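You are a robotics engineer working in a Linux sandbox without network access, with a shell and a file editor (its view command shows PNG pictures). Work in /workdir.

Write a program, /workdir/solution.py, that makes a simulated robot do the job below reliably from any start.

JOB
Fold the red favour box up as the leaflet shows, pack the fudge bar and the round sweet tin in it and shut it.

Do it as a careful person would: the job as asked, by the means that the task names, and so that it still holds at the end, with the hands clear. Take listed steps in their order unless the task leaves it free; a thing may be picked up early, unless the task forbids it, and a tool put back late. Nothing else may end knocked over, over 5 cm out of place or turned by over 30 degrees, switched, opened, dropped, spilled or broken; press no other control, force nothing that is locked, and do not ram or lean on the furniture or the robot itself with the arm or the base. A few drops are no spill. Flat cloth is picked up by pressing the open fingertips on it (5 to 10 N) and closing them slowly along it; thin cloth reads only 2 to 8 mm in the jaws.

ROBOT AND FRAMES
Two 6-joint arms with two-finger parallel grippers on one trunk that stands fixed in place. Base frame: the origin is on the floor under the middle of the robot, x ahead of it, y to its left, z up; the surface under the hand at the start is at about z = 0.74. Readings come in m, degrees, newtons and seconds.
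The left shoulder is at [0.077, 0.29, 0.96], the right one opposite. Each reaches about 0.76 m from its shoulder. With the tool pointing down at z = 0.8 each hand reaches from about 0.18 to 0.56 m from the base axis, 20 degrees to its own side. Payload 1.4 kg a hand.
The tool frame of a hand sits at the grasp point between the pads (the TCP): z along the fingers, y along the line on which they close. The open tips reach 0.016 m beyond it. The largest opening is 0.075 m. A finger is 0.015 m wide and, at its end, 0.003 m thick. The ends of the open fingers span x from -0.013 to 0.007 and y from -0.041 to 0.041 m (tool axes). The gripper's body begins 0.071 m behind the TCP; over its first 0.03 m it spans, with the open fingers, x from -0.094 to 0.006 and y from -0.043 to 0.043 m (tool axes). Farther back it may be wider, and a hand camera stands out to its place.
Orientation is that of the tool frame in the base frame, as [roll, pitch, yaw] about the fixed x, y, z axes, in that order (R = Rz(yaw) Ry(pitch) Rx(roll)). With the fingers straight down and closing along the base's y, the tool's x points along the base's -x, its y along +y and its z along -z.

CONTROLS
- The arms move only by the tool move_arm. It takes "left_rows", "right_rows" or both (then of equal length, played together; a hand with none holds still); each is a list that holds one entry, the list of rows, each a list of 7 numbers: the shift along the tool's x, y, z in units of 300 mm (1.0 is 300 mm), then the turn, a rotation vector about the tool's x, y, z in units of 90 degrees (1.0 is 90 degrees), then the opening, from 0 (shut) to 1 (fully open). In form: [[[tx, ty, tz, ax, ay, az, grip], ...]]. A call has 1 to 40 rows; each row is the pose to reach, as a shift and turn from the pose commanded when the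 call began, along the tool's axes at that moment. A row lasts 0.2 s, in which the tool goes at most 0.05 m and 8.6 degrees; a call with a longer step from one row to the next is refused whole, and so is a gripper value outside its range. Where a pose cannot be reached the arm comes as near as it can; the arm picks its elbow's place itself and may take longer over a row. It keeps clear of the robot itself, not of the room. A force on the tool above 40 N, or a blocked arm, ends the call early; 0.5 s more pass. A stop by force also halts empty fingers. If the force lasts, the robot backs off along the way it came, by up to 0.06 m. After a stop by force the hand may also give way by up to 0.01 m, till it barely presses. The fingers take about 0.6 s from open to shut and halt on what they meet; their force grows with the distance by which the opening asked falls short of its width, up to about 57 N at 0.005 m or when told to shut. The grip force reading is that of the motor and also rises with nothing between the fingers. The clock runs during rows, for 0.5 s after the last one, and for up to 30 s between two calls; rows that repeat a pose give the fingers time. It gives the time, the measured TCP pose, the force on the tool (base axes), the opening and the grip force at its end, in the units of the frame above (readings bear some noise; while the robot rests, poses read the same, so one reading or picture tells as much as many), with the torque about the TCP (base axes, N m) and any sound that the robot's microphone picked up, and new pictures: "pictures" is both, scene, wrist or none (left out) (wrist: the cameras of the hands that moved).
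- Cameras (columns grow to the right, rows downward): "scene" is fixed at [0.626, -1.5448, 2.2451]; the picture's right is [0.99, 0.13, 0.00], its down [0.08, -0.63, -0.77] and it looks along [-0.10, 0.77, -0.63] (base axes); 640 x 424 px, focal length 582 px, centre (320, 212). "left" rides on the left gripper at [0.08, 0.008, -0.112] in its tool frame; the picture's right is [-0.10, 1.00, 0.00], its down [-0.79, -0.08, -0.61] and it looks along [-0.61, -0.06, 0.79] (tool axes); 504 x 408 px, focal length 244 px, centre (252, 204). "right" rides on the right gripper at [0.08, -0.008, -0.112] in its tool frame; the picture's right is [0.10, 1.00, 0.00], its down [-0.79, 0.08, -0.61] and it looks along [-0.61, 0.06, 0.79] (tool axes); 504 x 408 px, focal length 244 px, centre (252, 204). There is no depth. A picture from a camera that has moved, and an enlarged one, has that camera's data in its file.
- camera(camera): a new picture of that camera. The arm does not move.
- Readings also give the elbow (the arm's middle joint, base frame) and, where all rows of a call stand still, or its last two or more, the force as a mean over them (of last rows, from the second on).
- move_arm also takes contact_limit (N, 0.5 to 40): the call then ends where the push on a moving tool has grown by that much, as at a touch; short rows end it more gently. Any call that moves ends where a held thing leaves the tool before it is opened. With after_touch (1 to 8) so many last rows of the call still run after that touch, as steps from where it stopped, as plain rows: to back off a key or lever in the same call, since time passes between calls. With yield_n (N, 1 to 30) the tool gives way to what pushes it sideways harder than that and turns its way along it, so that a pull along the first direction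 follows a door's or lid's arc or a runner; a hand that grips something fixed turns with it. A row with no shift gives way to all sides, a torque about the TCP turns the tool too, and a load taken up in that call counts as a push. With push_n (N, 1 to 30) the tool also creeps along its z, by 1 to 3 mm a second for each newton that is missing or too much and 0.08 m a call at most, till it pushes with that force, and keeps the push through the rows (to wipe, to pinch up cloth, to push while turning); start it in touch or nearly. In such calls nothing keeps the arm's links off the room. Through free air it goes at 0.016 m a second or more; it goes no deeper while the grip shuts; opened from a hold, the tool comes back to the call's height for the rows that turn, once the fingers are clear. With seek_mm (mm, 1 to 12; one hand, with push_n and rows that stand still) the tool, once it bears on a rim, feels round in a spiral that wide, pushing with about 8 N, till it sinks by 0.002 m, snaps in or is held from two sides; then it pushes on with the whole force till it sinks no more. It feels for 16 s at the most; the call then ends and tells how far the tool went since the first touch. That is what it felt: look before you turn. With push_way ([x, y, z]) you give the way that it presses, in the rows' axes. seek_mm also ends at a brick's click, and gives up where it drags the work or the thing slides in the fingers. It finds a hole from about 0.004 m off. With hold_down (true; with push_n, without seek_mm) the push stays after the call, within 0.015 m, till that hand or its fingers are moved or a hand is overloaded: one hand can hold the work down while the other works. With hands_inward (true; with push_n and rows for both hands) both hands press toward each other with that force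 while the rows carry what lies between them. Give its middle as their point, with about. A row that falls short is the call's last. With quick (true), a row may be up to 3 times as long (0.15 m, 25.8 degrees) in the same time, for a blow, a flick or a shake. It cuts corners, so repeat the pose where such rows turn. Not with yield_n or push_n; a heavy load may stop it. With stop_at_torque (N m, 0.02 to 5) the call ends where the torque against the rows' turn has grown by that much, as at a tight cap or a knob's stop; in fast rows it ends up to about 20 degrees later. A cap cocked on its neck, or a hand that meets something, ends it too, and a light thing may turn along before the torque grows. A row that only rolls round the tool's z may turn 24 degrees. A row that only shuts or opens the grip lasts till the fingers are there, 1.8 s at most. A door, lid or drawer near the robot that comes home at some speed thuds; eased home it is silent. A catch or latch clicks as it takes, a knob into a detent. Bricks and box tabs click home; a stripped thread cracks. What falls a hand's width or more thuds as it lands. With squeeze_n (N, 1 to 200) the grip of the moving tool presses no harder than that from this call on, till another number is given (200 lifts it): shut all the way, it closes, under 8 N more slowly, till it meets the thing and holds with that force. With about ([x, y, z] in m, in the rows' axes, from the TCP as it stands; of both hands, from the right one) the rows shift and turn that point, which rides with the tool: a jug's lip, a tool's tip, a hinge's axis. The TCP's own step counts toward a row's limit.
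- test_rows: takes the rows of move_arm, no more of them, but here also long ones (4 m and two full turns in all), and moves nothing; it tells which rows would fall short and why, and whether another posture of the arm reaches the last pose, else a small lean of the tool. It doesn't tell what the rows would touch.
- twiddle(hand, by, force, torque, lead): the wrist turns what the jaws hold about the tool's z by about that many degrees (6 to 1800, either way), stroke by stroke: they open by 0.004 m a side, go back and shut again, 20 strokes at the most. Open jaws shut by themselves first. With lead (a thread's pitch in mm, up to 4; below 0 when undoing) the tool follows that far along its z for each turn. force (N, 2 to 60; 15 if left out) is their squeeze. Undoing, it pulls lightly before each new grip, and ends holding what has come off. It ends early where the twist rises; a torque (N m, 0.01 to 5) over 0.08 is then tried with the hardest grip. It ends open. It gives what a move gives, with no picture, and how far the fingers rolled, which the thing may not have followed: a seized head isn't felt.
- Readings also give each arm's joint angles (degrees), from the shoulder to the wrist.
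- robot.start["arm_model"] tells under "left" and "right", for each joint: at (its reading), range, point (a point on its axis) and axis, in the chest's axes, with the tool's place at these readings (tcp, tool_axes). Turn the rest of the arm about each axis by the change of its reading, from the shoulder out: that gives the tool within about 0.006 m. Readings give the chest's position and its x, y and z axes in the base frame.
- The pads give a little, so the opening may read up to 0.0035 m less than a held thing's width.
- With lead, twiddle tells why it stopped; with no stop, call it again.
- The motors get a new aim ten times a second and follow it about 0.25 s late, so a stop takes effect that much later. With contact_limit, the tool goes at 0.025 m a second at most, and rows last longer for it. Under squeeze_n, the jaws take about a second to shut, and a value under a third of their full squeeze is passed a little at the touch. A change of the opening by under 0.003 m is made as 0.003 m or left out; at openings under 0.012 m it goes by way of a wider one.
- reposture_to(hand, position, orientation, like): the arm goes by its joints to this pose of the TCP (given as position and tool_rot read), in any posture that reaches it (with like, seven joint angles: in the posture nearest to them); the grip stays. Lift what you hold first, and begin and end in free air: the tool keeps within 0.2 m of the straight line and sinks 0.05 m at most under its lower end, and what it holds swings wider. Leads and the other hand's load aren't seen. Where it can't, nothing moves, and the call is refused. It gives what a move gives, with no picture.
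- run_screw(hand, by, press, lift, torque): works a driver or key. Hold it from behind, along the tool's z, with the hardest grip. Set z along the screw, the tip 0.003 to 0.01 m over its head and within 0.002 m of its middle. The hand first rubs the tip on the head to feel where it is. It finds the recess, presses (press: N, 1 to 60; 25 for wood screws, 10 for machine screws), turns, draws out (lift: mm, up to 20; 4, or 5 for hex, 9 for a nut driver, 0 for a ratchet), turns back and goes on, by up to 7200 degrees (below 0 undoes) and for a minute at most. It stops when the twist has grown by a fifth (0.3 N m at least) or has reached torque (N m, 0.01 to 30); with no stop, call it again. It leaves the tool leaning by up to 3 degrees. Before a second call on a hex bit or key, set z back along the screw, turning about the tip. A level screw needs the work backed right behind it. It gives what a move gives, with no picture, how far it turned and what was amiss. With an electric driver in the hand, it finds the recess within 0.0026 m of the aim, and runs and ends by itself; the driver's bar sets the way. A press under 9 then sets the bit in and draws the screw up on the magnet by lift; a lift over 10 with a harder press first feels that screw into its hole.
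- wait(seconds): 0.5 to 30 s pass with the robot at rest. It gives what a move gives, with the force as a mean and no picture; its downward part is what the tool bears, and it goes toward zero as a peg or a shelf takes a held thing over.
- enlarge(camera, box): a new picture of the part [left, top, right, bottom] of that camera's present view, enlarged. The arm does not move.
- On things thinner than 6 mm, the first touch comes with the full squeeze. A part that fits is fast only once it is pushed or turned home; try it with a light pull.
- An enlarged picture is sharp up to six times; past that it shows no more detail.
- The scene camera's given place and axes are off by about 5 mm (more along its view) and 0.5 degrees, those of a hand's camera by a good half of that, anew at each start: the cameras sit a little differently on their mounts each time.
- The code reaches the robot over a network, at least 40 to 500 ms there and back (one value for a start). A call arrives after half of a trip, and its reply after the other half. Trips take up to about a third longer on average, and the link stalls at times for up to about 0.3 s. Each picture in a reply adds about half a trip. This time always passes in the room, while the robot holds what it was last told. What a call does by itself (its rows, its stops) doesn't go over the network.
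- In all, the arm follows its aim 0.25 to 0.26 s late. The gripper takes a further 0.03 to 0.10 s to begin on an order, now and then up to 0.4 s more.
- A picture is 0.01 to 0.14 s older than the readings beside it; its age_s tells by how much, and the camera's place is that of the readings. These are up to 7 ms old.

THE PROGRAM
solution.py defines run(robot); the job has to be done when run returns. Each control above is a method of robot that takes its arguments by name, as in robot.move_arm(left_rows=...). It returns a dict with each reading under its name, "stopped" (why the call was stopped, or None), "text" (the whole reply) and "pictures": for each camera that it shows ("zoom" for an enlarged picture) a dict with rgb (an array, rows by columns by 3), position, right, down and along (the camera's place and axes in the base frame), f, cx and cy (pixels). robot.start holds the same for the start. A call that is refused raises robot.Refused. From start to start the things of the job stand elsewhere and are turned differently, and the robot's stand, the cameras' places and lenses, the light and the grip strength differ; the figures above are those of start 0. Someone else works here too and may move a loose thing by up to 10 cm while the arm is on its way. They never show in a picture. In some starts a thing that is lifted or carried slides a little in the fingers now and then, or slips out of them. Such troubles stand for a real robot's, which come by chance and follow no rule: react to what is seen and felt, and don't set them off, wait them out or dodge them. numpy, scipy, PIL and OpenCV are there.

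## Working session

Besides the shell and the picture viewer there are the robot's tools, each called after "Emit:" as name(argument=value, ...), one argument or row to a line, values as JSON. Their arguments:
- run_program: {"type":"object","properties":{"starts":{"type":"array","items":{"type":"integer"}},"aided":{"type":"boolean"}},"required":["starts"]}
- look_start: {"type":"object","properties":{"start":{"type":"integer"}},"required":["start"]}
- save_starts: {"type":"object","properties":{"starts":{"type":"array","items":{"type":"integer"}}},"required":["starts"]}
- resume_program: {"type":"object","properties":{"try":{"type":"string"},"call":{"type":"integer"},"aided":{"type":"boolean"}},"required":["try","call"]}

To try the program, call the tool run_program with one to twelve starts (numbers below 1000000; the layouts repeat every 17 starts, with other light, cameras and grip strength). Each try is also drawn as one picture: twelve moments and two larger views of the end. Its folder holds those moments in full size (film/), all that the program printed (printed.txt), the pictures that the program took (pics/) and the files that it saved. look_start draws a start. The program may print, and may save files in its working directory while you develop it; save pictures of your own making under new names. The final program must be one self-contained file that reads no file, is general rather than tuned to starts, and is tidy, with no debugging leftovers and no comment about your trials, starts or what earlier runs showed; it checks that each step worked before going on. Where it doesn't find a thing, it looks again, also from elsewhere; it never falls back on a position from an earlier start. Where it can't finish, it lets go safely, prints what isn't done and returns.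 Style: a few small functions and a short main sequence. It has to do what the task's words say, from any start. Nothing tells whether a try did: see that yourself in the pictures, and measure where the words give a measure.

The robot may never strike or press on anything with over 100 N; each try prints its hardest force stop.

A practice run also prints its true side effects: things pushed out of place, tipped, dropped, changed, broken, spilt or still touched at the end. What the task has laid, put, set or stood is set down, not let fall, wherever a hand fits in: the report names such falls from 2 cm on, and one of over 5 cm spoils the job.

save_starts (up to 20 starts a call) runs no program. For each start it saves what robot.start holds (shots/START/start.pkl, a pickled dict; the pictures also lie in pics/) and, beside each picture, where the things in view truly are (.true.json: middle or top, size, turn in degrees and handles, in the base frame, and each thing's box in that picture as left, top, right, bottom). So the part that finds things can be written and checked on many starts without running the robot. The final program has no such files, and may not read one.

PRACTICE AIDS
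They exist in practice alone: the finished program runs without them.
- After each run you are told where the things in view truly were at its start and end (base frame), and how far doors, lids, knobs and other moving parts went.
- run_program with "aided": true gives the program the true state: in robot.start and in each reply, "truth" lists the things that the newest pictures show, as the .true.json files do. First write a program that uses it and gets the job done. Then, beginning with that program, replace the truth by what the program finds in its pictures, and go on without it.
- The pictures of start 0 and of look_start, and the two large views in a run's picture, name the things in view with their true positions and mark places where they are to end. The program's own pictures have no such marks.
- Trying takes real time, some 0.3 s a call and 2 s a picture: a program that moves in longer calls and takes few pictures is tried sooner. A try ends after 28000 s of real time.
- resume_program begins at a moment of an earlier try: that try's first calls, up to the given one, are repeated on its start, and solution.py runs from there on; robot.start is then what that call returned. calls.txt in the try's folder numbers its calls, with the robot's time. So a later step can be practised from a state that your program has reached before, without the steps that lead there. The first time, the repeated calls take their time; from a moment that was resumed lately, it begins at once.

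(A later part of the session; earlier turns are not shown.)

```bash
cd /workdir/dev && cat > /tmp/e.py <<'E'
from ed import *
sub('sim.py',"(-.03,0,.88),(.16,.47,.04)","(0,0,.8255),(.162,.47,.0325)")
sub('f',"""        shift = (inv(start) @ end)[:3, 3]
        hands = tips_at((0, 0, 0), attitudes[attitudes[:, :3, :3] @ WRIST @ unit(shift) > 0.02])
""","""        ahead = unit((inv(start) @ end)[:3, 3]) @ attitudes[:, :3, :3]
        hands = tips_at((0, 0, 0), attitudes[ahead @ WRIST - abs(ahead[:, 1]) * JAWS / 2 > 0.02])
""")
sub('f',"Step(T @ hands, JAWS, -18 * Z, holding=True)","Step(T @ hands, JAWS, -15 * Z, holding=True)")
E
./py /tmp/e.py; B=1 ./two 0 5 sur-back;  grep -h "^\. .*drag" /tmp/loc0/log.txt /tmp/loc5/log.txt | cut -c1-150
```

```text
== 0
MARK sur 45 t=50 [265 124 -60]
. 51 drag l 51 117 61 e 0 0 0 F 0 0 0 w75.0 [344 117 -68] Lf-/f=12 Lf+/bw=24
? plan drag l 0:j19 1:j20
. 123 drag l 5 34 61 e 0 0 0 F 0 0 0 w75.0  Lf+/bw=13 Lf-/f=11 Lf+/f=13
! 126 look drag 214/217 93/96 136/140  d -1 4 0
! 130 look drag 207/209 44/48 137/140  d -1 4 0
. 131 drag l 5 34 61 e 0 0 0 F 0 0 0 w75.0 [337 126 -68] Lf+/bw=13 Lf+/f=7 Lf-/f=8
! 134 look drag 213/217 95/97 137/140  d -1 4 0
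! 138 look drag 204/209 44/48 137/139  d -1 4 0
. 139 drag l 6 34 61 e 0 0 0 F 0 0 0 w75.0  Lf+/bw=13 Lf-/f=8 Lf+/f=14
! 142 look drag 210/217 94/97 138/140  d -1 5 0
! Failed: the box does not follow the hand
. 142  r 360 -181 238 e -1 0 0 F 0 0 0 w75.0  
 real 51s
== 5
? plan stand_by l 0:j56
? plan stand_by l 0:j52
MARK sur 45 t=57 [261 248 -32]
. 68 drag l 5 34 61 e 1 -3 -1 F 0 0 0 w75.0 [243 216 -32] Lf+/bw=11 Lf+/f=5
!STOP force [-9. 21. 56.]
. 76 drag l -5 48 0 e 0 0 0 F -2 1 6 w74.9  Lf-/f=31 Lf-/bw=31
! Failed: the left hand was stopped on its way
. 76  r 245 -280 239 e 0 0 0 F 0 0 0 w75.0  
 real 28s
. 51 drag l 51 117 61 e 0 0 0 F 0 0 0 w75.0 [344 117 -68] Lf-/f=12 Lf+/bw=24
. 59 drag l -12 31 61 e 0 0 0 F 0 0 0 w75.0 [338 128 -68] Lf-/bw=15 Lf+/f=13
. 67 drag l 4 34 61 e 0 0 0 F 0 0 0 w75.0  Lf-/f=11 Lf+/bw=14 Lf+/f=6
. 75 drag l 4 34 61 e -1 0 0 F 0 0 0 w75.0  Lf-/f=11 Lf+/bw=14 Lf+/f=8
. 83 drag l 4 35 61 e 0 0 0 F 0 0 0 w75.0 [338 127 -68] Lf-/f=23 Lf+/bw=21 Lf+/f=12
. 91 drag l 4 35 61 e 0 0 0 F 0 0 0 w75.0  Lf+/bw=14 Lf-/f=14 Lf+/f=10
. 99 drag l 4 35 61 e 0 0 0 F 0 0 0 w75.0  Lf+/bw=15 Lf-/f=12
. 107 drag l 4 34 61 e 0 0 0 F 0 0 0 w75.0  Lf+/bw=15 Lf-/f=12 Lf+/f=8
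. 115 drag l 5 34 61 e 0 -1 -1 F 0 0 0 w75.0  Lf+/bw=13 Lf-/f=10 Lf+/f=10
. 123 drag l 5 34 61 e 0 0 0 F 0 0 0 w75.0  Lf+/bw=13 Lf-/f=11 Lf+/f=13
. 131 drag l 5 34 61 e 0 0 0 F 0 0 0 w75.0 [337 126 -68] Lf+/bw=13 Lf+/f=7 Lf-/f=8
. 139 drag l 6 34 61 e 0 0 0 F 0 0 0 w75.0  Lf+/bw=13 Lf-/f=8 Lf+/f=14
. 52 drag l 9 -3 62 e 1 1 0 F 0 0 0 w75.0 [241 224 -32] Lf-/f=25
. 60 drag l 5 42 61 e 0 0 0 F 0 0 0 w75.0 [240 225 -32] Lf-/f=26 Lf+/bw=18
. 68 drag l 5 34 61 e 1 -3 -1 F 0 0 0 w75.0 [243 216 -32] Lf+/bw=11 Lf+/f=5
. 76 drag l -5 48 0 e 0 0 0 F -2 1 6 w74.9  Lf-/f=31 Lf-/bw=31
```

```bash
cd /workdir/dev && ./py pl.py | cut -c1-200; grep -n "def grid" -A6 ld.py
```

```text
0 [ 26.9  12.4 -59.9] | 33 12 -75 g16 | 32 11 -72 | 35 12 -87 | 37 13 -87 | 39 16 -86 | 37 12 -49 8
2 [ 26.5  24.7 -28.5] | 35 25 -42 | 33 23 -68 | 34 21 -86 | 37 16 -89 | 39 16 -86 | 39 13 -49 7
3 [ 28.4  -6.  -72.2] | 34 4 -76 | 34 4 -76 | 35 4 -87 | 37 4 -86 | 38 16 -87 | 39 13 -49 7
5 [ 26.5  24.8 -32. ] | 33 20 -96 g20 w12 | 29 23 -81 g5 w5 | 34 21 -97 g19 | 37 16 -88 | 39 16 -87 | 37 14 -44 9
7 [ 27.7  19.9 -77.8] | 33 23 -89 g19 | 31 20 -75 | 35 20 -86 | 37 16 -88 | 38 17 -87 | 39 12 -49 8
8 [31.4 19.3 -6.6] | 33 24 -89 | 30 23 -77 | 35 22 -94 | 37 16 -89 | 39 19 -87 | 36 14 -43 7
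10 [ 26.4  14.9 -37. ] | 32 10 -59 | 32 12 -72 | 34 12 -86 | 37 12 -88 | 38 16 -88 | 38 13 -50 8
11 [ 36.2  19.7 -89.1] | 36 20 -89 | 35 19 -77 | 35 19 -87 | 37 16 -85 | 39 16 -87 | 40 12 -49 8
12 [ 44.6  22.4 -76.1] | 40 22 -71 | 36 20 -78 | 35 20 -87 | 37 16 -85 | 38 17 -83 | 39 13 -49 8
13 [ 35.3  25.5 -61.7] | 35 24 -58 | 34 20 -62 | 35 21 -86 | 37 16 -86 | 38 17 -82 | 38 13 -49 7
15 [ 34.8  24.4 -38.2] | 35 23 -42 | 34 17 -64 | 35 17 -87 | 37 16 -90 | 39 17 -88 | 39 13 -50 9
16 [ 41.4  21.3 -58.4] | 40 22 -60 | 36 23 -59 | 36 21 -86 | 37 16 -89 | 38 16 -88 | 40 13 -49 9
18:def grid(ims,cols,name='z',scale=1):
19-    h=max(i.shape[0] for i in ims);w=max(i.shape[1] for i in ims);o=np.zeros((h*-(-len(ims)//cols),w*cols,3),np.uint8)
20-    for k,i in enumerate(ims): o[k//cols*h:k//cols*h+i.shape[0],k%cols*w:k%cols*w+i.shape[1]]=np.nan_to_num(i)
21-    Image.fromarray(cv2.resize(o,None,fx=scale,fy=scale,interpolation=cv2.INTER_AREA)).save(f'/workdir/pics/{name}.png')
22-def replay(f,rig=None,**k):
23-    """run Rig.look on a saved look; with rig given, keep its tracker"""
24-    st,t,V=load(f,False);r=Rig.__new__(Rig);r.__dict__.update(dict(trusted={'left','right'}),**st['rig']);r.readings=st['readings'];r.tracker=rig.tracker if rig else t
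```

View /workdir/pics/z.png

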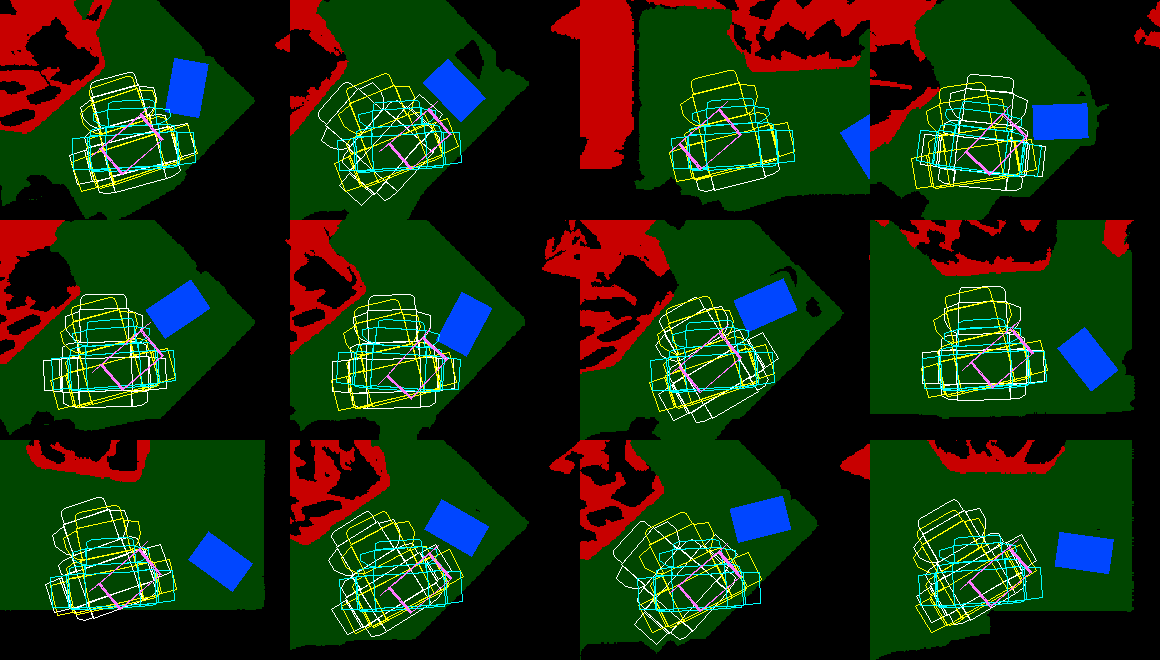

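```bash
cd /workdir/dev && cat > /tmp/e.py <<'E'
from ed import *
fn('f','''
def drag(arm, zone):
    """Slide and turn the flat blank into this zone under the open fingertips, stroke by stroke, as it follows only in part."""
    rig, place = arm.rig, free_place(arm.rig, *zone)
    attitudes = np.array([spin(Z, yaw) @ spin(Y, tilt) for yaw in range(0, 360, 15) for tilt in (165, 180, 195)])
    for _ in range(10):
        if box_is_at(rig, place, 1.5):
            return
        way = way_to(rig, place)
        goal = [T for T in way if T is way[0] or abs(turn_of(inv(rig.box) @ T)[2]) < 25][-1]
        start, end = (blend(rig.box, goal, share) @ pose(mm(0, 40, 1.4)) for share in (0, 1.2))
        ahead = unit((inv(start) @ end)[:3, 3]) @ attitudes[:, :3, :3]
        hands = tips_at((0, 0, 0), attitudes[ahead @ WRIST - abs(ahead[:, 1]) * JAWS / 2 > 0.02])
        _, down, there = approach(arm, Step(start @ pose(0.03 * Z) @ hands, JAWS),
                                  *(Step(T @ hands, JAWS, -15 * Z, holding=True) for T in (start, end)))
        with suppress(Failed):
            arm.move(Step(down.pose, JAWS), down, there, pace=0.012)
            arm.trim()
        rig.expect_box(blend(rig.box, arm.tool @ inv(down.pose) @ rig.box, 0.85))
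        arm.move(Step(arm.tool, JAWS), Step(pose(0.05 * Z) @ arm.tool, JAWS))
        rig.look()
    if not box_is_at(rig, place, 3):
        raise Failed("the box does not follow the hand")
''')
fn('f','''
def box_is_at(rig, place, slack=1):
    return (abs(place - rig.tracker.state[SLIDE]) < np.multiply(slack, (0.008, 0.01, 3))).all()


def way_to(rig, place):
    """Poses that lead the box to this x, y and yaw past the things round it."""
    here = rig.tracker.state[SLIDE]
    turns = (here + place) / 2 + RANDOM.normal(0, 0.3, (600, 3)) * (1, 1, 250) * norm((place - here) / (1, 1, 250))
    ways = np.r_[np.linspace(here, turns, 6)[1:], np.linspace(turns, place, 6)[1:]]
    strides = norm(np.diff(ways, axis=0) / (0.01, 0.01, 2.5), axis=2)
    costs = sum(stride * (0.1 * stride + crowding(rig, places)) for stride, places in zip(strides, ways))
    return list(on_table(*ways[:, costs.argmin()].T))
''','way_to')
sub('f',"        if way_to(rig, place):\n","        if not box_is_at(rig, place):\n")
sub('f',"    if (abs(place - rig.tracker.state[SLIDE]) > (0.02, 0.025, 8)).any():\n","    if not box_is_at(rig, place, 3):\n")
E
./py /tmp/e.py; B=1 ./two 0 5 front-back from=sur;  grep -h "^\. .*drag" /tmp/loc0/log.txt /tmp/loc5/log.txt | cut -c1-150
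```

```text
== 0
. 179 carry l 44 -107 42 e 1 1 1 F 0 -1 1 w2.3 [324 121 -72 z4 t3] 
MARK front 189 t=163 [325 121 -72 z4 t3] fw:79 bw:3 rfe:-2 lfe:-2
. 200 hold r 55 -75 32 e 0 1 1 F 1 -1 4 w2.5 [329 123 -72] 
? plan lift_far_end l 0:c29h38 1:h60
. 215 t_far_end r 97 -28 0 e 0 0 0 F 0 0 9 w-1.8  Rf+/f=12 Rf-/f=13
! Failed: the back wall is not folded far enough
. 218  r 100 -32 0 e 0 0 0 F 0 0 8 w-1.8  
 real 57s
== 5
! plan drag l 2:h743
. 82 drag l 19 29 2 e 17 -5 0 F 10 -5 35 w74.7  Lf-/f=37
!STOP force [  8. -16.  46.]
. 104 drag l -5 39 49 e -2 1 -1 F 0 0 0 w75.0 [250 229 -34] Lf+/f=12 Lf-/f=5
! plan drag l 0:h175 1:h175 2:j25h2151
. 112 drag l 54 15 22 e 73 -10 21 F 41 1 -9 w75.0 [272 216 -33] Lf-top/beam=37 Lf-/f=32 Lrails/beam=42
!STOP force [ 68. -43. -22.]
. 114 drag l 8 39 74 e 0 0 0 F 0 0 0 w75.0  Lrails/beam=83
! plan drag l 2:h232
!STOP force [ -6. -14.  39.]
. 123 drag l 1 38 50 e 0 0 0 F 0 0 0 w75.0  Lf-/f=8
! plan drag l 2:h1037
. 144 drag l -7 37 50 e -2 1 -2 F 0 0 0 w75.0 [238 233 -34] Lf+/f=16
! Failed: the box does not follow the hand
. 147  r 270 -280 239 e 0 1 0 F 0 0 0 w75.0  
 real 43s
. 51 drag l 46 100 2 e -11 -11 1 F -4 -5 13 w74.7 [335 114 -65] Lf-/f=18 Lf+/bw=27
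. 53 drag l 5 53 50 e 0 0 0 F 0 0 0 w75.0 [347 116 -68] Lf+/bw=27 Lf-/f=16
. 61 drag l 1 32 2 e 7 1 0 F 4 1 14 w74.8  Lf+/f=15 Lf-/f=18
. 63 drag l 0 37 51 e 0 -1 -1 F 0 0 0 w75.0 [346 116 -68] Lf-/f=14
. 71 drag l 0 32 1 e 5 -1 0 F 3 0 15 w74.8  Lf+/f=11 Lf-/f=19
. 73 drag l 1 38 50 e 0 -1 -1 F 0 0 0 w75.0 [346 117 -68] Lf-/f=16
. 81 drag l 1 32 1 e 5 -1 0 F 3 0 15 w74.8  Lf+/f=14 Lf-/f=19
. 83 drag l 1 38 50 e 0 -1 -1 F 0 0 0 w75.0  Lf-/f=16
. 91 drag l 1 32 1 e 5 -1 0 F 3 0 16 w74.8  Lf+/f=10 Lf-/f=19
. 93 drag l 1 38 50 e 0 -1 -1 F 0 0 0 w75.0  Lf-/f=16
. 101 drag l 1 32 1 e 5 -1 0 F 3 0 16 w74.8  Lf+/f=16 Lf-/f=20
. 103 drag l 1 38 50 e 0 -1 -1 F 0 0 0 w75.0  Lf-/f=16
. 111 drag l 0 32 1 e 5 -1 0 F 3 0 15 w74.8  Lf+/f=10 Lf-/f=19
. 113 drag l 1 38 50 e 0 -1 -1 F 0 0 0 w75.0  Lf-/f=16
. 121 drag l 0 32 1 e 4 -1 0 F 3 0 15 w74.9  Lf+/f=10 Lf-/f=18
. 123 drag l 1 38 50 e 0 -1 -1 F 0 0 0 w75.0  Lf-/f=15
. 131 drag l 0 32 1 e 4 -1 0 F 3 0 15 w74.9  Lf+/f=15 Lf-/f=19
. 133 drag l 1 38 50 e 0 -1 -1 F 0 0 0 w75.0 [345 117 -68] Lf-/f=15
. 141 drag l 0 32 1 e 4 -1 0 F 3 0 15 w74.9  Lf+/f=13 Lf-/f=17
. 143 drag l 1 38 50 e 0 -1 -1 F 0 0 0 w75.0  Lf-/f=15
. 52 drag l 3 3 3 e 11 4 1 F 7 13 7 w74.6 [247 236 -32] Lf-/f=21 Lf-top/beam=18
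. 54 drag l 3 35 53 e 0 0 0 F 0 0 0 w75.0 [248 236 -32] Lf-top/beam=23 Lf-/f=8
. 62 drag l 16 22 0 e -4 -1 -2 F -2 2 6 w75.0 [255 216 -32] Lf+/bw=12 Lf+/f=10
. 64 drag l 5 37 50 e 0 0 0 F 0 0 0 w75.0 [256 214 -32] Lf+/f=6 Lf+/bw=1
. 72 drag l -8 42 1 e 3 0 -1 F 3 -3 10 w74.9 [254 219 -32] Lf-/f=17 Lf-/bw=12 Lf+/f=19
. 74 drag l -4 41 50 e -2 1 -1 F 0 0 0 w75.0 [253 221 -33] Lf+/f=12
. 82 drag l 19 29 2 e 17 -5 0 F 10 -5 35 w74.7  Lf-/f=37
. 84 drag l 3 39 51 e 0 0 0 F 0 0 0 w75.0  Lf-/f=49
. 92 drag l 4 31 0 e -2 -1 -2 F -2 2 5 w75.0 [256 212 -33] Lf+/bw=14 Lf+/f=7
. 94 drag l 2 38 49 e 0 0 0 F 0 0 0 w75.0 [256 211 -33] Lf+/f=6
. 102 drag l -16 41 1 e 3 -1 -1 F 3 -3 10 w74.9 [251 226 -34] Lf-/f=21 Lf-/bw=1 Lf+/f=20
. 104 drag l -5 39 49 e -2 1 -1 F 0 0 0 w75.0 [250 229 -34] Lf+/f=12 Lf-/f=5
. 112 drag l 54 15 22 e 73 -10 21 F 41 1 -9 w75.0 [272 216 -33] Lf-top/beam=37 Lf-/f=32 Lrails/beam=42
. 114 drag l 8 39 74 e 0 0 0 F 0 0 0 w75.0  Lrails/beam=83
. 122 drag l -1 29 0 e 0 0 0 F 0 -3 8 w75.0  Lf+/f=16 Lf-/f=42
. 123 drag l 1 38 50 e 0 0 0 F 0 0 0 w75.0  Lf-/f=8
. 131 drag l 11 12 4 e 23 -2 3 F 14 12 9 w74.5 [272 212 -33] Lf-/f=22 Lf-top/beam=20
. 133 drag l 3 37 56 e 0 1 0 F 0 0 0 w75.0  Lf-top/beam=29
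. 142 drag l -36 31 1 e 5 5 0 F 5 0 12 w74.8 [240 231 -34] Lf+/f=19 Lf-/bw=28
. 144 drag l -7 37 50 e -2 1 -2 F 0 0 0 w75.0 [238 233 -34] Lf+/f=16
```

```bash
cd /workdir/dev && cat > /tmp/e.py <<'E'
from ed import *
fn('f','''
def drag(arm, zone):
    """Slide and turn the flat blank into this zone under the fingertips, stroke by stroke, as it follows only in part."""
    rig, place, spot = arm.rig, free_place(arm.rig, *zone), mm(0, 90, 1.4)
    hands = tips_at(spot, ATTITUDES[ATTITUDES[:, 2, 2] < -cos(25)])
    hands = hands[abs(hands[:, 2, 1]) < 0.03]
    for _ in range(6):
        if box_is_at(rig, place, 1.3):
            return
        way = np.array([rig.box, *way_to(rig, place)])
        pulls = 6 * unit(np.gradient(apply(way, spot), axis=0))
        _, *steps = approach(arm, Step(pose(0.03 * Z) @ rig.box @ hands, 0.04),
                             *(Step(T @ hands, 0.04, pull - 15 * Z, holding=True) for T, pull in zip(way, pulls)))
        with suppress(Failed):
            arm.move(Step(steps[0].pose, 0.04), *steps, pace=0.012)
        rig.expect_box(blend(rig.box, arm.tool @ inv(steps[0].pose) @ rig.box, 0.85))
        arm.move(Step(arm.tool, 0.04), Step(pose(0.05 * Z) @ arm.tool, 0.04))
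        rig.look()
    if not box_is_at(rig, place, 3):
        raise Failed("the box does not follow the hand")
''')
sub('f',"gaps = [rig.room.gap(apply(poses, points)) for points in (card, *map(mm, hands))]","gaps = [rig.room.gap(apply(poses, card), 0.015), *(rig.room.gap(apply(poses, mm(hand))) for hand in hands)]")
sub('d',"def gap(self, points):","def gap(self, points, leeway=0):")
sub('d',"""from what is on the table and from the robot's trunk.""","""from the robot's trunk and what is on the table, with this leeway for loose things.""")
sub('d',"*(self.gap_to(name, points) for name in self.things)","*(self.gap_to(name, points) + leeway for name in self.things)")
sub('g',"PINCH_ZONE = (0.335, 0.04, -88), (0.395, 0.26, -25), (-150, -70, 60)","PINCH_ZONE = (0.315, 0.04, -88), (0.395, 0.26, -25), (-160, -75, 60), (-30, -135, 110), (130, -140, 90)")
E
./py /tmp/e.py; B=1 ./two 0 5 front-back from=sur;  grep -h "^\. .*drag" /tmp/loc0/log.txt /tmp/loc5/log.txt | cut -c1-150
```

```text
== 0
!STOP force [-14.   8.  40.]
. 52 drag l 1 91 51 e -1 -1 0 F 0 0 0 w40.0  Lf-/bw=4
!STOP force [-16.   6.  41.]
. 106 carry l 58 -79 42 e 0 1 0 F 0 0 1 w2.4 [330 108 -67 z3 t3] 
MARK front 116 t=118 [331 109 -67 z4 t3] fw:79 bw:2 rfe:-2 lfe:-2
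. 127 hold r 55 -74 32 e 0 1 1 F 1 -1 4 w2.4 [334 110 -67] bw:0 
! plan lift_far_end l 0:h38 1:h270
. 142 t_far_end r 97 -27 0 e 0 0 0 F 0 0 9 w-1.8  Rf+/f=13 Rf-/f=13
! Failed: the back wall is not folded far enough
. 145  r 100 -32 1 e 0 0 0 F 0 0 8 w-1.8  
 real 37s
== 5
. 97 drag l 6 89 50 e 1 0 0 F 0 0 0 w40.0  Lf+/bw=11 Lf-/bw=3
! Failed: the box does not follow the hand
. 100  r 169 -259 238 e 0 1 0 F 0 0 0 w75.0  
 real 58s
. 51 drag l 13 101 1 e 0 0 0 F -1 -1 5 w40.0 [276 119 -60] Lf-/bw=22 Lf+/bw=22
. 52 drag l 1 91 51 e -1 -1 0 F 0 0 0 w40.0  Lf-/bw=4
. 60 drag l 24 110 2 e 0 0 0 F -1 0 6 w40.0 [301 114 -63] Lf+/bw=25 Lf-/bw=28
. 61 drag l 2 93 51 e -1 -1 -1 F 0 0 0 w40.0  Lf+/bw=2 Lf-/bw=4
. 69 drag l 23 107 1 e -5 -6 0 F -7 -6 23 w40.0 [322 106 -64] Lf+/bw=17 Lf-/bw=37
. 70 drag l 2 92 51 e -1 -1 -1 F 0 0 0 w40.0  Lf+/bw=11 Lf-/bw=14
. 51 drag l 163 48 0 e 2 5 -2 F -5 0 12 w40.0 [357 180 -31] Lf-/bw=24 Lf+/f=21 Lf-/f=6
. 52 drag l 22 99 49 e 0 0 0 F 0 0 0 w40.0  Lf+/f=7 Lf-/f=6
. 60 drag l 45 51 0 e 0 1 -1 F -6 0 12 w39.8 [334 163 -31] rfe:2 Lf-/bw=27 Lf+/bw=25 Lf-/f=14
. 61 drag l 10 86 50 e 0 0 0 F 0 0 0 w40.0  Lf-/f=11 Lf+/bw=3
. 69 drag l 54 75 0 e -2 -2 -1 F -7 2 13 w39.8 [334 158 -33] Lf-/bw=27 Lf+/bw=30 Lf-/f=12
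. 70 drag l 9 89 50 e 1 0 0 F 0 0 0 w40.0  Lf-/f=12 Lf+/bw=3
. 78 drag l 52 79 -1 e 1 -3 -2 F -6 1 12 w39.8 [335 157 -39] Lf+/bw=30 Lf-/bw=23
. 79 drag l 9 89 49 e 1 0 0 F 0 0 0 w40.0  Lf+/bw=13
. 87 drag l 39 86 0 e -2 -1 -1 F -7 1 13 w39.8 [338 155 -39] Lf-/bw=31 Lf+/bw=24
. 88 drag l 6 89 50 e 1 0 0 F 0 0 0 w40.0  Lf+/bw=3 Lf-/bw=12
. 96 drag l 36 85 1 e -1 -2 -1 F -6 0 13 w40.2 [335 157 -39] Lf-/bw=28 Lf+/bw=28
. 97 drag l 6 89 50 e 1 0 0 F 0 0 0 w40.0  Lf+/bw=11 Lf-/bw=3
```

```bash
cd /workdir/dev
rm NOTES_tmp; cat > /tmp/e.py <<'E'
from ed import *
fn('exp.py','''
def st_rot(rig):
    arm=rig.left;stand_by(rig.right,.36)
    for spot,jaws,move,pace,ff in(((-100,99),.06,(0,0,25),.012,0),((-100,99),.06,(0,0,-25),.024,0),((-120,195),.075,(0,0,25),.024,0),((-135,100),.05,(0,0,-25),.024,0),((-100,99),.06,(0,-60,0),.024,0),((-100,99),.06,(60,0,0),.024,5),((-100,99),.06,(-60,0,0),.024,5),((-100,99),.06,(0,60,0),.024,5),((-100,99),.06,(30,-60,25),.024,5)):
        rig.look();S=rig.box@pose(mm(*spot,1.4));A=closing_along(Y);H=tips_at((0,0,0),A[A[:,2,2]<-cos(5)]);E=S@pose(mm(*move[:2],0),move[2]*Z);b0=tbox()
        _,a,b=approach(arm,Step(pose(.03*Z)@S@H,jaws),Step(S@H,jaws,-15*Z,holding=True),Step(E@H,jaws,-15*Z+ff*unit((E-S)[:3,3]),holding=True))
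        arm.move(Step(a.pose,jaws),a);t0=arm.tool
        with suppress(Failed): arm.move(a._replace(force=b.force),b,pace=pace)
        D=inv(S)@arm.tool@inv(t0)@S;rig.expect_box(blend(rig.box,arm.tool@inv(t0)@rig.box,.7))
        arm.move(Step(arm.tool,jaws),Step(pose(.05*Z)@arm.tool,jaws));rig.look()
        B=inv(S)@tbox()@inv(b0)@S
        print('M',spot,move,'cam',I(10*a.pose[:3,0]@S[:3,:3]),'hand',I(D[:2,3]*1000),round(turn_of(D)[2],1),'box',I(B[:2,3]*1000),round(turn_of(B)[2],1))
''','st_tip')
E
./py /tmp/e.py; timeout 500 python3 go.py local 12 sur,rot v='M!'; python3 go.py real 12 rot from=sur@053 set="CHEAT=1"
```

```text
MARK sur 45 t=44 [444 228 -76]
M (-100, 99) (0, 0, 25) cam -10 0 0 hand -4 1 24.7 box -2 0 4.2
M (-100, 99) (0, 0, -25) cam -10 0 0 hand -9 3 -24.0 box 2 0 -0.2
! Failed: the left hand cannot reach its work
 real 18s
resume try 053_start12 call 47
```

```bash
cd /workdir/dev && grep -o 'friction="[^"]*"\|<option[^>]*>' sim.py; cat > /tmp/e.py <<'E'
from ed import *
sub('exp.py',"        _,a,b=approach(","        a=0\n        with suppress(Failed): _,a,b=approach(")
sub('exp.py',"        arm.move(Step(a.pose,jaws),a);","        if not a: continue\n        arm.move(Step(a.pose,jaws),a);")
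sub('exp.py',"-cos(5)","-cos(20)")
E
./py /tmp/e.py;python3 go.py real 12 rot from=sur@053 set="CHEAT=1"
```

```text
friction=".999 .9999 .001"
friction=".004 1"
friction=".999 .9999 .001"
friction=".004 1"
friction=".5"
<option timestep=".002" integrator="implicitfast" cone="elliptic" impratio="30" tolerance="1e-7"/>
friction="{mucard}"
friction=".5"
friction="{mu}"
friction=".4"
resume try 053_start12 call 47
```

Emit:
resume_program(
  try="053_start12",
  call=47,
  aided=true,
)

```text
start 12: the program ran to its end; ended at 135 s after 108 calls; force stops 0; side effects: none; picture: runs/055_start12/film.png
truly, at the start (base frame, m): red favour box middle [0.444, 0.228, 0.741], turned -76.0 degrees; fudge bar middle [0.495, -0.188, 0.758], turned 148.0 degrees; red favour box inside top [0.447, 0.229, 0.743], turned -76.0 degrees; round sweet tin middle [0.434, -0.274, 0.759], turned 144.0 degrees; shredded paper tuft middle [0.378, -0.616, 0.983], turned -60.0 degrees; left small pail handle middle [0.397, -0.658, 0.929], turned to -0.0 degrees (shut 0.0, open 266.0); small tin pail middle [0.362, -0.678, 0.925], turned -60.0 degrees; red favour box front wall middle [0.348, 0.204, 0.741], turned to 0.0 degrees (shut 90.0, open 0.0); shredded paper tuft middle [0.424, -0.695, 0.983], turned -60.0 degrees; red favour box right front ear middle [0.381, 0.073, 0.741], turned to -0.0 degrees (shut 90.0, open 0.0); red favour box left front ear middle [0.316, 0.335, 0.741], turned to -0.0 degrees (shut 90.0, open 0.0); red favour box right outer wall middle [0.477, 0.091, 0.741], turned to 0.0 degrees (shut 90.0, open 0.0); water jug middle [-0.02, -0.57, 0.865], turned 90.0 degrees; red favour box right wall top middle [0.486, 0.056, 0.741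], turned to 0.0 degrees (shut 90.0, open 0.0); red favour box left outer wall middle [0.41, 0.365, 0.741], turned to 0.0 degrees (shut 90.0, open 0.0); sweets parts board middle [0.466, -0.229, 0.744], turned 144.0 degrees
truly, at the end (base frame, m): red favour box middle [0.45, 0.218, 0.741], turned -73.0 degrees; fudge bar middle [0.495, -0.188, 0.758], turned 148.0 degrees; red favour box inside top [0.453, 0.219, 0.743], turned -73.0 degrees; round sweet tin middle [0.434, -0.274, 0.759], turned 144.0 degrees; red favour box left back ear middle [0.504, 0.375, 0.742], turned to 0.3 degrees (shut 90.0, open 0.0); red favour box back wall middle [0.545, 0.246, 0.741], turned to -0.0 degrees (shut 90.0, open 0.0); red favour box left outer wall middle [0.409, 0.353, 0.742], turned to 0.1 degrees (shut 90.0, open 0.0); red favour box left wall top middle [0.399, 0.387, 0.742], turned to 0.1 degrees (shut 90.0, open 0.0); red favour box left lid wing middle [0.604, 0.391, 0.742], turned to 0.2 degrees (shut 90.0, open 0.0); red favour box left inner wall middle [0.389, 0.421, 0.742], turned to 0.1 degrees (shut 90.0, open 0.0); red favour box lid middle [0.638, 0.274, 0.742], turned to 0.0 degrees (shut 90.0, open 0.0); red favour box left front ear middle [0.317, 0.319, 0.742], turned to 0.0 degrees (shut 90.0, open 0.0); red favour box front wall middle [0.355, 0.189, 0.742], turned to 0.1 degrees (shut 90.0, open 0.0); red favour box right back ear middle [0.582, 0.117, 0.742], turned to 0.4 degrees (shut 90.0, open 0.0); red favour box tuck flap middle [0.728, 0.301, 0.742], turned to 0.0 degrees (shut 90.0, open 0.0); red favour box right outer wall middle [0.49, 0.083, 0.742], turned to 0.1 degrees (shut 90.0, open 0.0)
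truly, parts that move: left small pail handle turns from 0 (shut) to 266 (open) degrees: -0 at the start, -0 to -0 on the way, -0 at the end; red favour box front wall turns from 90 (shut) to 0 (open) degrees: 0 at the start, 0 to 0.1 on the way, 0.1 at the end; red favour box right front ear turns from 90 (shut) to 0 (open) degrees: -0 at the start, -0 to -0 on the way, -0 at the end; red favour box left front ear turns from 90 (shut) to 0 (open) degrees: -0 at the start, -0 to -0 on the way, 0 at the end; red favour box right outer wall turns from 90 (shut) to 0 (open) degrees: 0 at the start, 0 to 0.1 on the way, 0.1 at the end; red favour box right wall top turns from 90 (shut) to 0 (open) degrees: 0 at the start, 0 to 0 on the way, 0 at the end; red favour box left outer wall turns from 90 (shut) to 0 (open) degrees: 0 at the start, 0 to 0.1 on the way, 0.1 at the end; red favour box left inner wall turns from 90 (shut) to 0 (open) degrees: 0 at the start, 0 to 0.1 on the way, 0.1 at the end
```

```bash
cd /workdir/dev; ./logs 055
```

```text
== 055_start12
M (-100, 99) (0, 0, 25) cam -10 0 -2 hand 4 5 22.9 box 1 1 2.0
M (-100, 99) (0, 0, -25) cam -10 0 -2 hand -7 0 -22.4 box 0 0 -0.0
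M (-135, 100) (0, 0, -25) cam -10 0 0 hand -1 -1 -23.1 box -1 -1 -1.0
M (-100, 99) (0, -60, 0) cam -10 0 -2 hand 4 -31 -0.9 box 0 -18 3.0
M (-100, 99) (60, 0, 0) cam -10 0 -3 hand 51 1 -0.6 box 32 2 -1.0
M (-100, 99) (-60, 0, 0) cam -10 0 -1 hand -51 3 1.0 box -38 1 2.0
M (-100, 99) (0, 60, 0) cam -10 0 -3 hand 1 55 0.5 box 4 45 -8.0
M (-100, 99) (30, -60, 25) cam -10 0 2 hand 28 -52 22.2 box 14 -31 6.0
MARK rot 155 t=134 [450 218 -73]
```

```bash
cd /workdir/dev
cat > tr.py <<'E'
from ld import *
R=pickle.load(open('rooms.pkl','rb'))
for s in R:
    st=pickle.load(open(looks(f'051_start{s}')[7],'rb'));r=Rig.__new__(Rig);r.tracker=Tracker({});r.tracker.state=st['after'].copy();r.known={};r.bent=set();r.room=room=Room();room.__dict__.update(R[s])
    r.expect({'front wall':70});h=r.tracker.state[SLIDE]
    card=np.concatenate([apply(inv(r.box)@T,RIMS[n][0]) for n,T in r.panels().items()])
    P=np.array([(x,y,h[2]) for x in np.arange(.28,.42,.004) for y in np.arange(0,.3,.004)]);W=apply(on_table(*P.T),card)
    g=np.array([(room.to_tall[cell_of(W)]).min(1),room.gap_to('board',W).min(1),norm(W-W.clip(*TRUNK[0]),axis=-1).min(1)])*1000
    k=np.minimum(np.minimum(g[0]+5,g[1]+20),np.where(g[2]>4,g[2]+5,-99)).clip(max=35)-norm(P-h,axis=1)*20
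    i=k.argmax();print(s,h*(100,100,1),P[i]*(100,100,1),g[:,i])
E
./py tr.py
```

```text
0 [ 26.9  12.4 -59.9] [ 32.8  12.4 -59.9] [11.2 -5.   9.3]
2 [ 26.5  24.7 -28.5] [ 36.8  23.2 -28.5] [21.2  5.5 19.2]
3 [ 28.4  -6.  -72.2] [ 32.4   0.  -72.2] [ 49.5 155.   30. ]
5 [ 26.5  24.8 -32. ] [ 35.2  15.6 -32. ] [ -7.1 -16.5   5. ]
7 [ 27.7  19.9 -77.8] [ 31.2  20.  -77.8] [32.  35.8 31.3]
8 [31.4 19.3 -6.6] [37.2 19.2 -6.6] [35.4 40.1 32.6]
10 [ 26.4  14.9 -37. ] [ 35.2  11.6 -37. ] [-11.2 -29.8   6.7]
11 [ 36.2  19.7 -89.1] [ 36.4  19.6 -89.1] [ 45.   52.5 108.7]
12 [ 44.6  22.4 -76.1] [ 41.6  22.4 -76.1] [ 55.2  84.6 131. ]
13 [ 35.3  25.5 -61.7] [ 34.8  23.2 -61.7] [31.6 34.8 32.2]
15 [ 34.8  24.4 -38.2] [ 36.8  21.2 -38.2] [21.2 11.6 22.8]
16 [ 41.4  21.3 -58.4] [ 41.2  21.2 -58.4] [96.2 67.  85.3]
```

```bash
cd /workdir/dev && cat > /tmp/e.py <<'E'
from ed import *
fn('f','''
def drag(arm, zone):
    """Slide the flat blank into this zone under the fingertips. It follows only in part, and turns like a trailer."""
    rig, place, inertia = arm.rig, free_place(arm.rig, *zone), 0.025
    spots = mm(*[(x, y, 1.4) for x, y in ((0, 55), *product((-70, 70), (-30, 100, 225)), (-150, 0), (150, 0))])
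    for _ in range(8):
        if box_is_at(rig, place, 1.2):
            return
        starts, turn = apply(rig.box, spots), place[2] - turn_of(rig.box)[2]
        levers, strokes = starts - starts[0], apply(on_table(*place), spots) - starts
        weights = inertia + norm(levers, axis=1)**2
        turns = np.degrees(np.cross(levers, strokes)[:, 2] / weights)
        best = (weights * (turn - turns)**2 + 1e4 * (abs(starts[:, 0] - 0.4) - 0.13).clip(0)).argmin()
        start, stroke = starts[best], strokes[best]
        hands = tips_at(start, ATTITUDES[(ATTITUDES[:, 2, 2] < -cos(25)) & (ATTITUDES[:, :3, :3] @ WRIST @ stroke > 0)])
        _, *steps = approach(arm, Step(pose(0.03 * Z) @ hands),
                             *(Step(pose(share * stroke) @ hands, 0, 7 * unit(stroke) - 15 * Z, holding=True) for share in (0, 1.3)))
        rig.expect_box(pose(start + stroke, turns[best] * Z) @ pose(-start) @ rig.box)
        arm.move(Step(steps[0].pose), *steps, Step(steps[1].pose), Step(pose(0.06 * Z) @ steps[1].pose), pace=0.012)
        rig.look()
    if not box_is_at(rig, place, 3):
        raise Failed("the box does not follow the hand")
''')
E
./py /tmp/e.py; B=1 ./two 0 5 front-back from=sur;  grep -h "^\. .*drag" /tmp/loc0/log.txt /tmp/loc5/log.txt | cut -c1-150
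```

```text
== 0
. 91 oop_front l 59 -71 40 e -1 6 2 F 0 0 0 w2.3 [334 113 -68 z2 t2] fw:71 bw:2 
MARK front 99 t=109 [336 115 -68 z3 t2] fw:79 bw:2 rfe:-2 lfe:-2
. 110 hold r 55 -74 32 e 0 1 1 F 1 -1 3 w2.5 [340 117 -68] bw:0 
! plan lift_far_end l 0:h18 1:h256
. 125 t_far_end r 97 -27 1 e 0 0 0 F 0 0 9 w-1.8  Rf+/f=13 Rf-/f=13
! Failed: the back wall is not folded far enough
. 128  r 100 -33 1 e 0 0 0 F 0 0 8 w-1.8  
 real 27s
== 5
. 61 drag l -74 -65 61 e 0 0 0 F 0 0 0 w-1.8 [324 202 -94] Lf+/f=13 Lf-/f=31
! plan ratchet_front l 0:h666
. 74 het_front l 59 -69 51 e -1 0 0 F 0 0 0 w75.0 [334 206 -94] Lf+/fw=19
? plan ratchet_front l 0:h40
. 105 oop_front l 60 -98 8 e 0 0 0 F 0 0 0 w75.0  
!STOP force [-21.   1.  45.]
. 106 oop_front l 60 -78 27 e 0 0 0 F 0 -7 21 w14.0 [358 204 -92] fw:50 
! Failed: the left hand was stopped on its way
. 106  r 357 -20 239 e 0 1 0 F 0 0 0 w75.0  
 real 24s
. 51 drag l 91 239 61 e 0 -1 -1 F 0 0 0 w-1.8 [345 112 -72] Lf+/l=1 Lf-/l=21
. 59 drag l -72 92 61 e 1 -1 0 F 0 0 0 w-1.8 [325 108 -69] Lf+/bw=11 Lf-/bw=11
. 53 drag l 156 251 62 e 0 0 0 F 0 0 0 w-1.8 [432 184 -104] Lf+/l=3 Lf-/l=30 Lf-/rlw=26 Lf+/rlw=6
. 61 drag l -74 -65 61 e 0 0 0 F 0 0 0 w-1.8 [324 202 -94] Lf+/f=13 Lf-/f=31
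```

```bash
cd /workdir/dev && sed -n '/ratchet/,$p' /tmp/loc5/log.txt | cut -c1-130 | tail -n 22 | head -19;  tail -n 14 /tmp/loc0/log.txt | cut -c1-150
```

```text
+ 77 look ratchet_front 204/209 74/77 114/120  d 0 0 0 fw:-0/-0
? plan ratchet_front l 0:h40
+ 81 look ratchet_front 202/207 76/78 113/120  d 0 0 0
. 82 het_front l 60 -69 7 e 0 0 0 F 0 0 0 w75.0  
. 84 het_front l 59 -73 0 e -1 -4 -1 F 0 -1 14 w75.0  Lf+/f=14
. 85 het_front l 59 -73 0 e -1 -4 -1 F 0 -1 14 w63.4 [333 205 -94] Lf+/f=18 Lf+/fw=10 Lf-/fw=11
. 86 het_front l 59 -67 4 e -1 -6 3 F 0 -4 19 w53.7 [336 206 -93] fw:49 Lf+/fw=28 Lf-/fw=25
. 87 het_front l 60 -69 51 e 0 0 0 F 0 0 0 w75.0  fw:16 Lf+/fw=17 Lf-/fw=25 Lf+/f=14
+ 90 look ratchet_front 206/214 76/77 114/119  d 0 0 0 fw:17/16
+ 94 look ratchet_front 206/214 76/79 113/118  d 0 0 0
. 95 het_front l 60 -69 7 e 0 0 0 F 0 0 0 w75.0  
. 97 het_front l 57 -72 0 e -3 -3 -1 F 0 -1 13 w75.0  Lf+/f=13
. 98 het_front l 57 -72 0 e -3 -3 -1 F 0 -1 12 w62.4 [335 206 -93] Lf+/f=21 Lf+/fw=12 Lf-/fw=32
. 99 het_front l 58 -67 4 e -2 -5 3 F -1 -3 20 w52.2  fw:69 Lf+/f=4 Lf+/fw=23 Lf-/fw=25
. 100 het_front l 60 -69 51 e 0 0 0 F 0 0 0 w75.0 [340 205 -93] fw:29 Lf+/fw=16 Lf-/fw=31 Lf+/f=23
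+ 103 look ratchet_front 195/201 76/78 103/109  d 0 0 0 fw:29/29
. 105 oop_front l 60 -98 8 e 0 0 0 F 0 0 0 w75.0  
!STOP force [-21.   1.  45.]
. 106 oop_front l 60 -78 27 e 0 0 0 F 0 -7 21 w14.0 [358 204 -92] fw:50 
! plan lift_far_end l 0:h18 1:h256
+ 115 look lift_far_end 162/178 17/17 18/20  d 0 0 0
. 116 lip_under r 77 -68 97 e 4 -3 -3 F 0 -1 -1 w2.3 [345 102 -69 z55 t18] fw:75 bw:5 l:7 rlw:5 lbe:-5 
. 117 lip_under l -42 281 74 e 0 0 0 F 0 0 0 w75.0 [345 100 -69 z51 t17] Lcamera/lbe=1 Lf+/tf=5
. 118 lip_under r 52 -69 36 e -4 4 3 F 0 0 1 w2.4 [344 121 -69 z3 t1] fw:80 bw:0 l:0 lbe:3 low:2 llw:3 
. 119 let_go r 75 -77 85 e 0 1 0 F 0 0 0 w40.0 [347 123 -68] fw:73 
. 121 pin r 97 -28 1 e 1 -3 -1 F 0 -1 23 w-1.8  Rf+/f=12 Rf-/f=13
. 122 t_far_end l -53 52 241 e 0 -5 1 F 0 0 0 w75.0  
. 124 t_far_end l -111 245 117 e 0 0 0 F 0 0 0 w75.0  rlw:3 
. 125 t_far_end r 97 -27 1 e 0 0 0 F 0 0 9 w-1.8  Rf+/f=13 Rf-/f=13
+ 128 look lift_far_end 196/209 49/50 59/65  d 0 0 0 fw:72/72 bw:0/0 l:-1/-0
! Failed: the back wall is not folded far enough
. 128  l -112 237 117 e 0 0 0 F 0 0 0 w75.0  
. 128  r 100 -33 1 e 0 0 0 F 0 0 8 w-1.8  
```

```bash
cd /workdir/dev && timeout 500 python3 go.py local 0 back from=front set="FILM=SPLIT=('slip_under',);EYE=(-.1,.8,.12)" cols=3 | cut -c1-160 | head -12
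```

```text
. 110 hold r 55 -74 32 e 0 1 2 F 1 -1 3 w2.5 [340 117 -68] 
. 112 carry r 45 -84 34 e 1 3 1 F 1 0 1 w2.4 [328 119 -70 z1 t1] 
? plan lift_far_end l 0:c21h38 1:h42
. 122 lip_under <6 0 8|8 0 -6> r 76 -66 98 e 4 -4 -3 F 1 -1 0 w2.5 [330 104 -71 z56 t18] fw:75 bw:6 l:7 rlw:4 lbe:-5 
. 123 lip_under <-7 -7 3|6 -7 -4> l -93 292 53 e -2 1 -1 F 0 0 0 w75.0 [330 104 -70 z55 t18] Lcamera/lbe=2
. 124 lip_under <-9 -1 3|0 -9 -4> l -42 278 54 e 0 0 0 F 0 0 0 w75.0 [332 103 -71 z53 t17] Lf+/tf=1
. 125 lip_under <-9 -1 3|0 -9 -4> l -49 270 74 e 0 0 0 F 0 0 0 w75.0  
. 126 lip_under <4 -1 9|9 1 -4> r 50 -68 37 e -4 4 3 F 0 0 1 w2.3 [331 123 -71 z3 t2] fw:82 bw:-0 l:0 lbe:3 low:2 llw:2 
. 129 pin r 97 -28 1 e 1 -3 -1 F 0 -1 23 w-1.8  Rf+/f=18 Rf-/f=18
. 130 t_far_end l -51 53 241 e 0 -4 1 F 0 0 0 w75.0  
. 132 t_far_end l -110 246 117 e 0 0 0 F 0 0 0 w75.0  rlw:3 
. 133 t_far_end r 98 -27 1 e 0 0 0 F -1 0 9 w-1.8  Rf+/f=13 Rf-/f=13
```

View /workdir/pics/z.png

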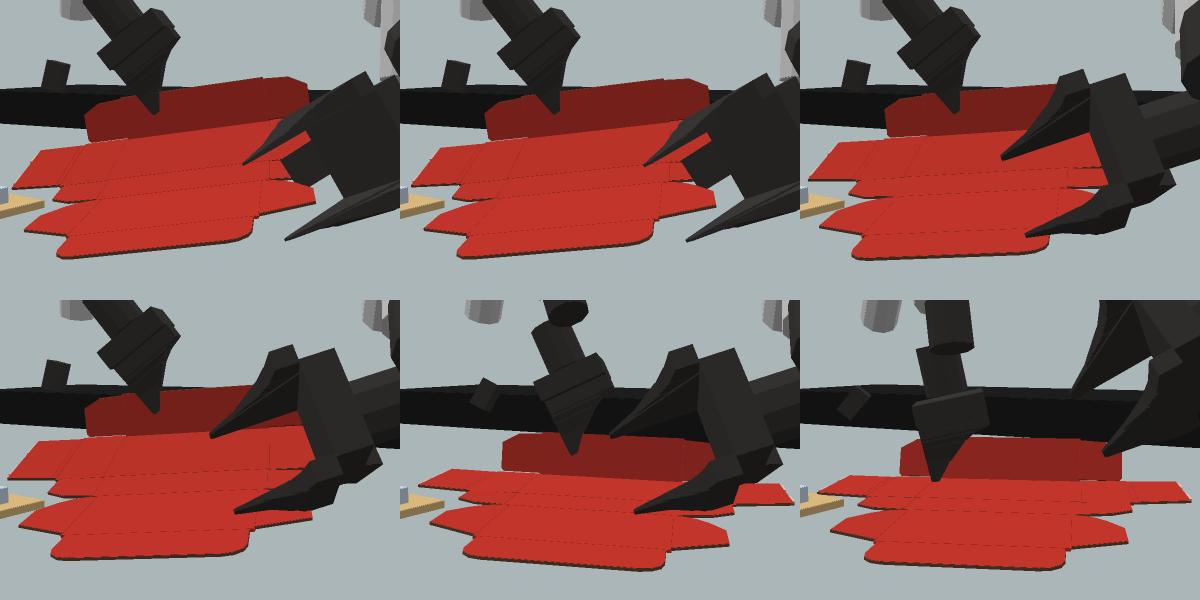

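```bash
cd /workdir/dev && grep -n "def \|self\.[a-z]*=" sim.py | cut -c1-150 | head -40; grep -n "lip_under" /workdir/runs/053_start12/log.txt | cut -c1-150
```

```text
9:def S(v): return ' '.join(f'{x:.6g}' for x in np.ravel(v))
10:def quat(T): return S(np.roll(Rotation.from_matrix(T[:3,:3]).as_quat(),1))
11:def prism(o,t=CARD/2): return np.r_[o+t*Z,o-t*Z]
12:def boxv(c,h): return np.array([np.add(c,np.multiply(h,(a,b,d))) for a in(-1,1) for b in(-1,1) for d in(-1,1)])
13:def cyl(a,b,r,n=10):
17:def fing(i,j,sd): return np.array([(x,sd*y,z) for z,x0,x1,y0,y1 in SECT[i:j+1] for x in(x0,x1) for y in(y0,y1)])/1000
22:    def __init__(s,n,box=None,K=3.3,yld=29,mu=.7,mucard=.4,rho=.6,seed=None,err=1):
26:        def mesh(body,v,col,name=None,cls='hand',draw=True):
30:        def bx(body,c,h,col,cls,name=None,draw=True):
34:        def cap(body,a,b,r,col,name):
36:        def panel(nm):
103:    def step(s,dt,to={}):
117:    def contacts(s):
124:    def body(s,n):
126:    def links(s,h): return link_poses(h,np.degrees(s.d.qpos[s.qi[h]])-s.off[h])
127:    def wrench(s,h): return np.r_[-sum([f for (a,b),f in s.contacts().items() if a[0]==h[0].upper()],np.zeros(3)),0,0,0]
128:    def reply(s,stopped=None,text=''):
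138:    def move_arm(s,left_rows=None,right_rows=None,squeeze_n=None,pictures=None):
155:    def reposture_to(s,hand,position,orientation):
158:    def wait(s,seconds): s.step(seconds);return s.reply()
159:    def camera(s,camera): s.step(.1);return dict(s.reply(),pictures={camera:s.picture(camera)})
160:    def enlarge(s,camera,box): return dict(s.reply(),pictures={'zoom':s.picture(camera,box)})
161:    def picture(s,c,box=None):
168:    def render(s,C,f,cx,cy,W,H,ss=2):
187:    def view(s,eye,at,f=700,W=400,H=300):
189:    def set_angles(s,a):
66:. 137 lip_under r 77 -60 95 e 3 3 -3 F -1 1 -2 w2.2 [375 166 -77 z68 t16] 
67:. 138 lip_under l -49 282 47 e 0 -1 -3 F 1 -3 2 w74.5 [372 167 -77 z69 t17] 
68:. 139 lip_under r 57 -77 29 e 1 -5 -2 F 5 -3 13 w2.2 [358 176 -75 z3 t3] fw:85 
106:. 216 lip_under l -68 -73 59 e -5 4 -1 F -1 -1 -1 w2.2 [364 199 -86 z27 t11] fw:68 low:4 
107:. 217 lip_under r 193 0 11 e 1 0 -3 F 1 -1 2 w0.0 [360 195 -87 z28 t11] 
109:. 218 lip_under l -52 -85 29 e 0 0 0 F 0 -3 4 w2.2 [350 187 -88] fw:78 row:18 rwt:8 riw:8 low:1 
```

```bash
cd /workdir/dev && sed -n 124,125p sim.py; cat >> harness.py <<'E'
def where(rig,panel,*at):
    return I(1000*apply(inv(rig.box)@panel_poses(rig.robot.body('floor'),[tang(c) for c in CREASES])[panel],mm(*at,0)))
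E
timeout 500 python3 go.py local 0 back from=front set="FILM=SPLIT=('slip_under',);zoom=lambda rig:print('W',*[where(rig,*a)+' |' for a in(('tuck flap',-92,294),('tuck flap',85,313),('left lid wing',-153,220),('right lid wing',153,235),('right inner wall',245,60),('right inner wall',245,-60),('floor',0,-66))])" | cut -c1-160 | grep W | head -3
```

```text
    def body(s,n):
        b=s.d.body(n);T=pose(b.xpos);T[:3,:3]=b.xmat.reshape(3,3);return T
W -80 291 27 | 95 308 0 | -140 218 41 | 163 230 0 | 255 56 6 | 259 -59 40 | 16 -63 74 |
W -80 290 24 | 95 308 0 | -141 217 38 | 163 229 1 | 256 56 10 | 259 -59 43 | 16 -64 74 |
W -77 292 16 | 100 309 0 | -138 219 27 | 167 231 4 | 259 57 18 | 261 -58 52 | 17 -62 72 |
```

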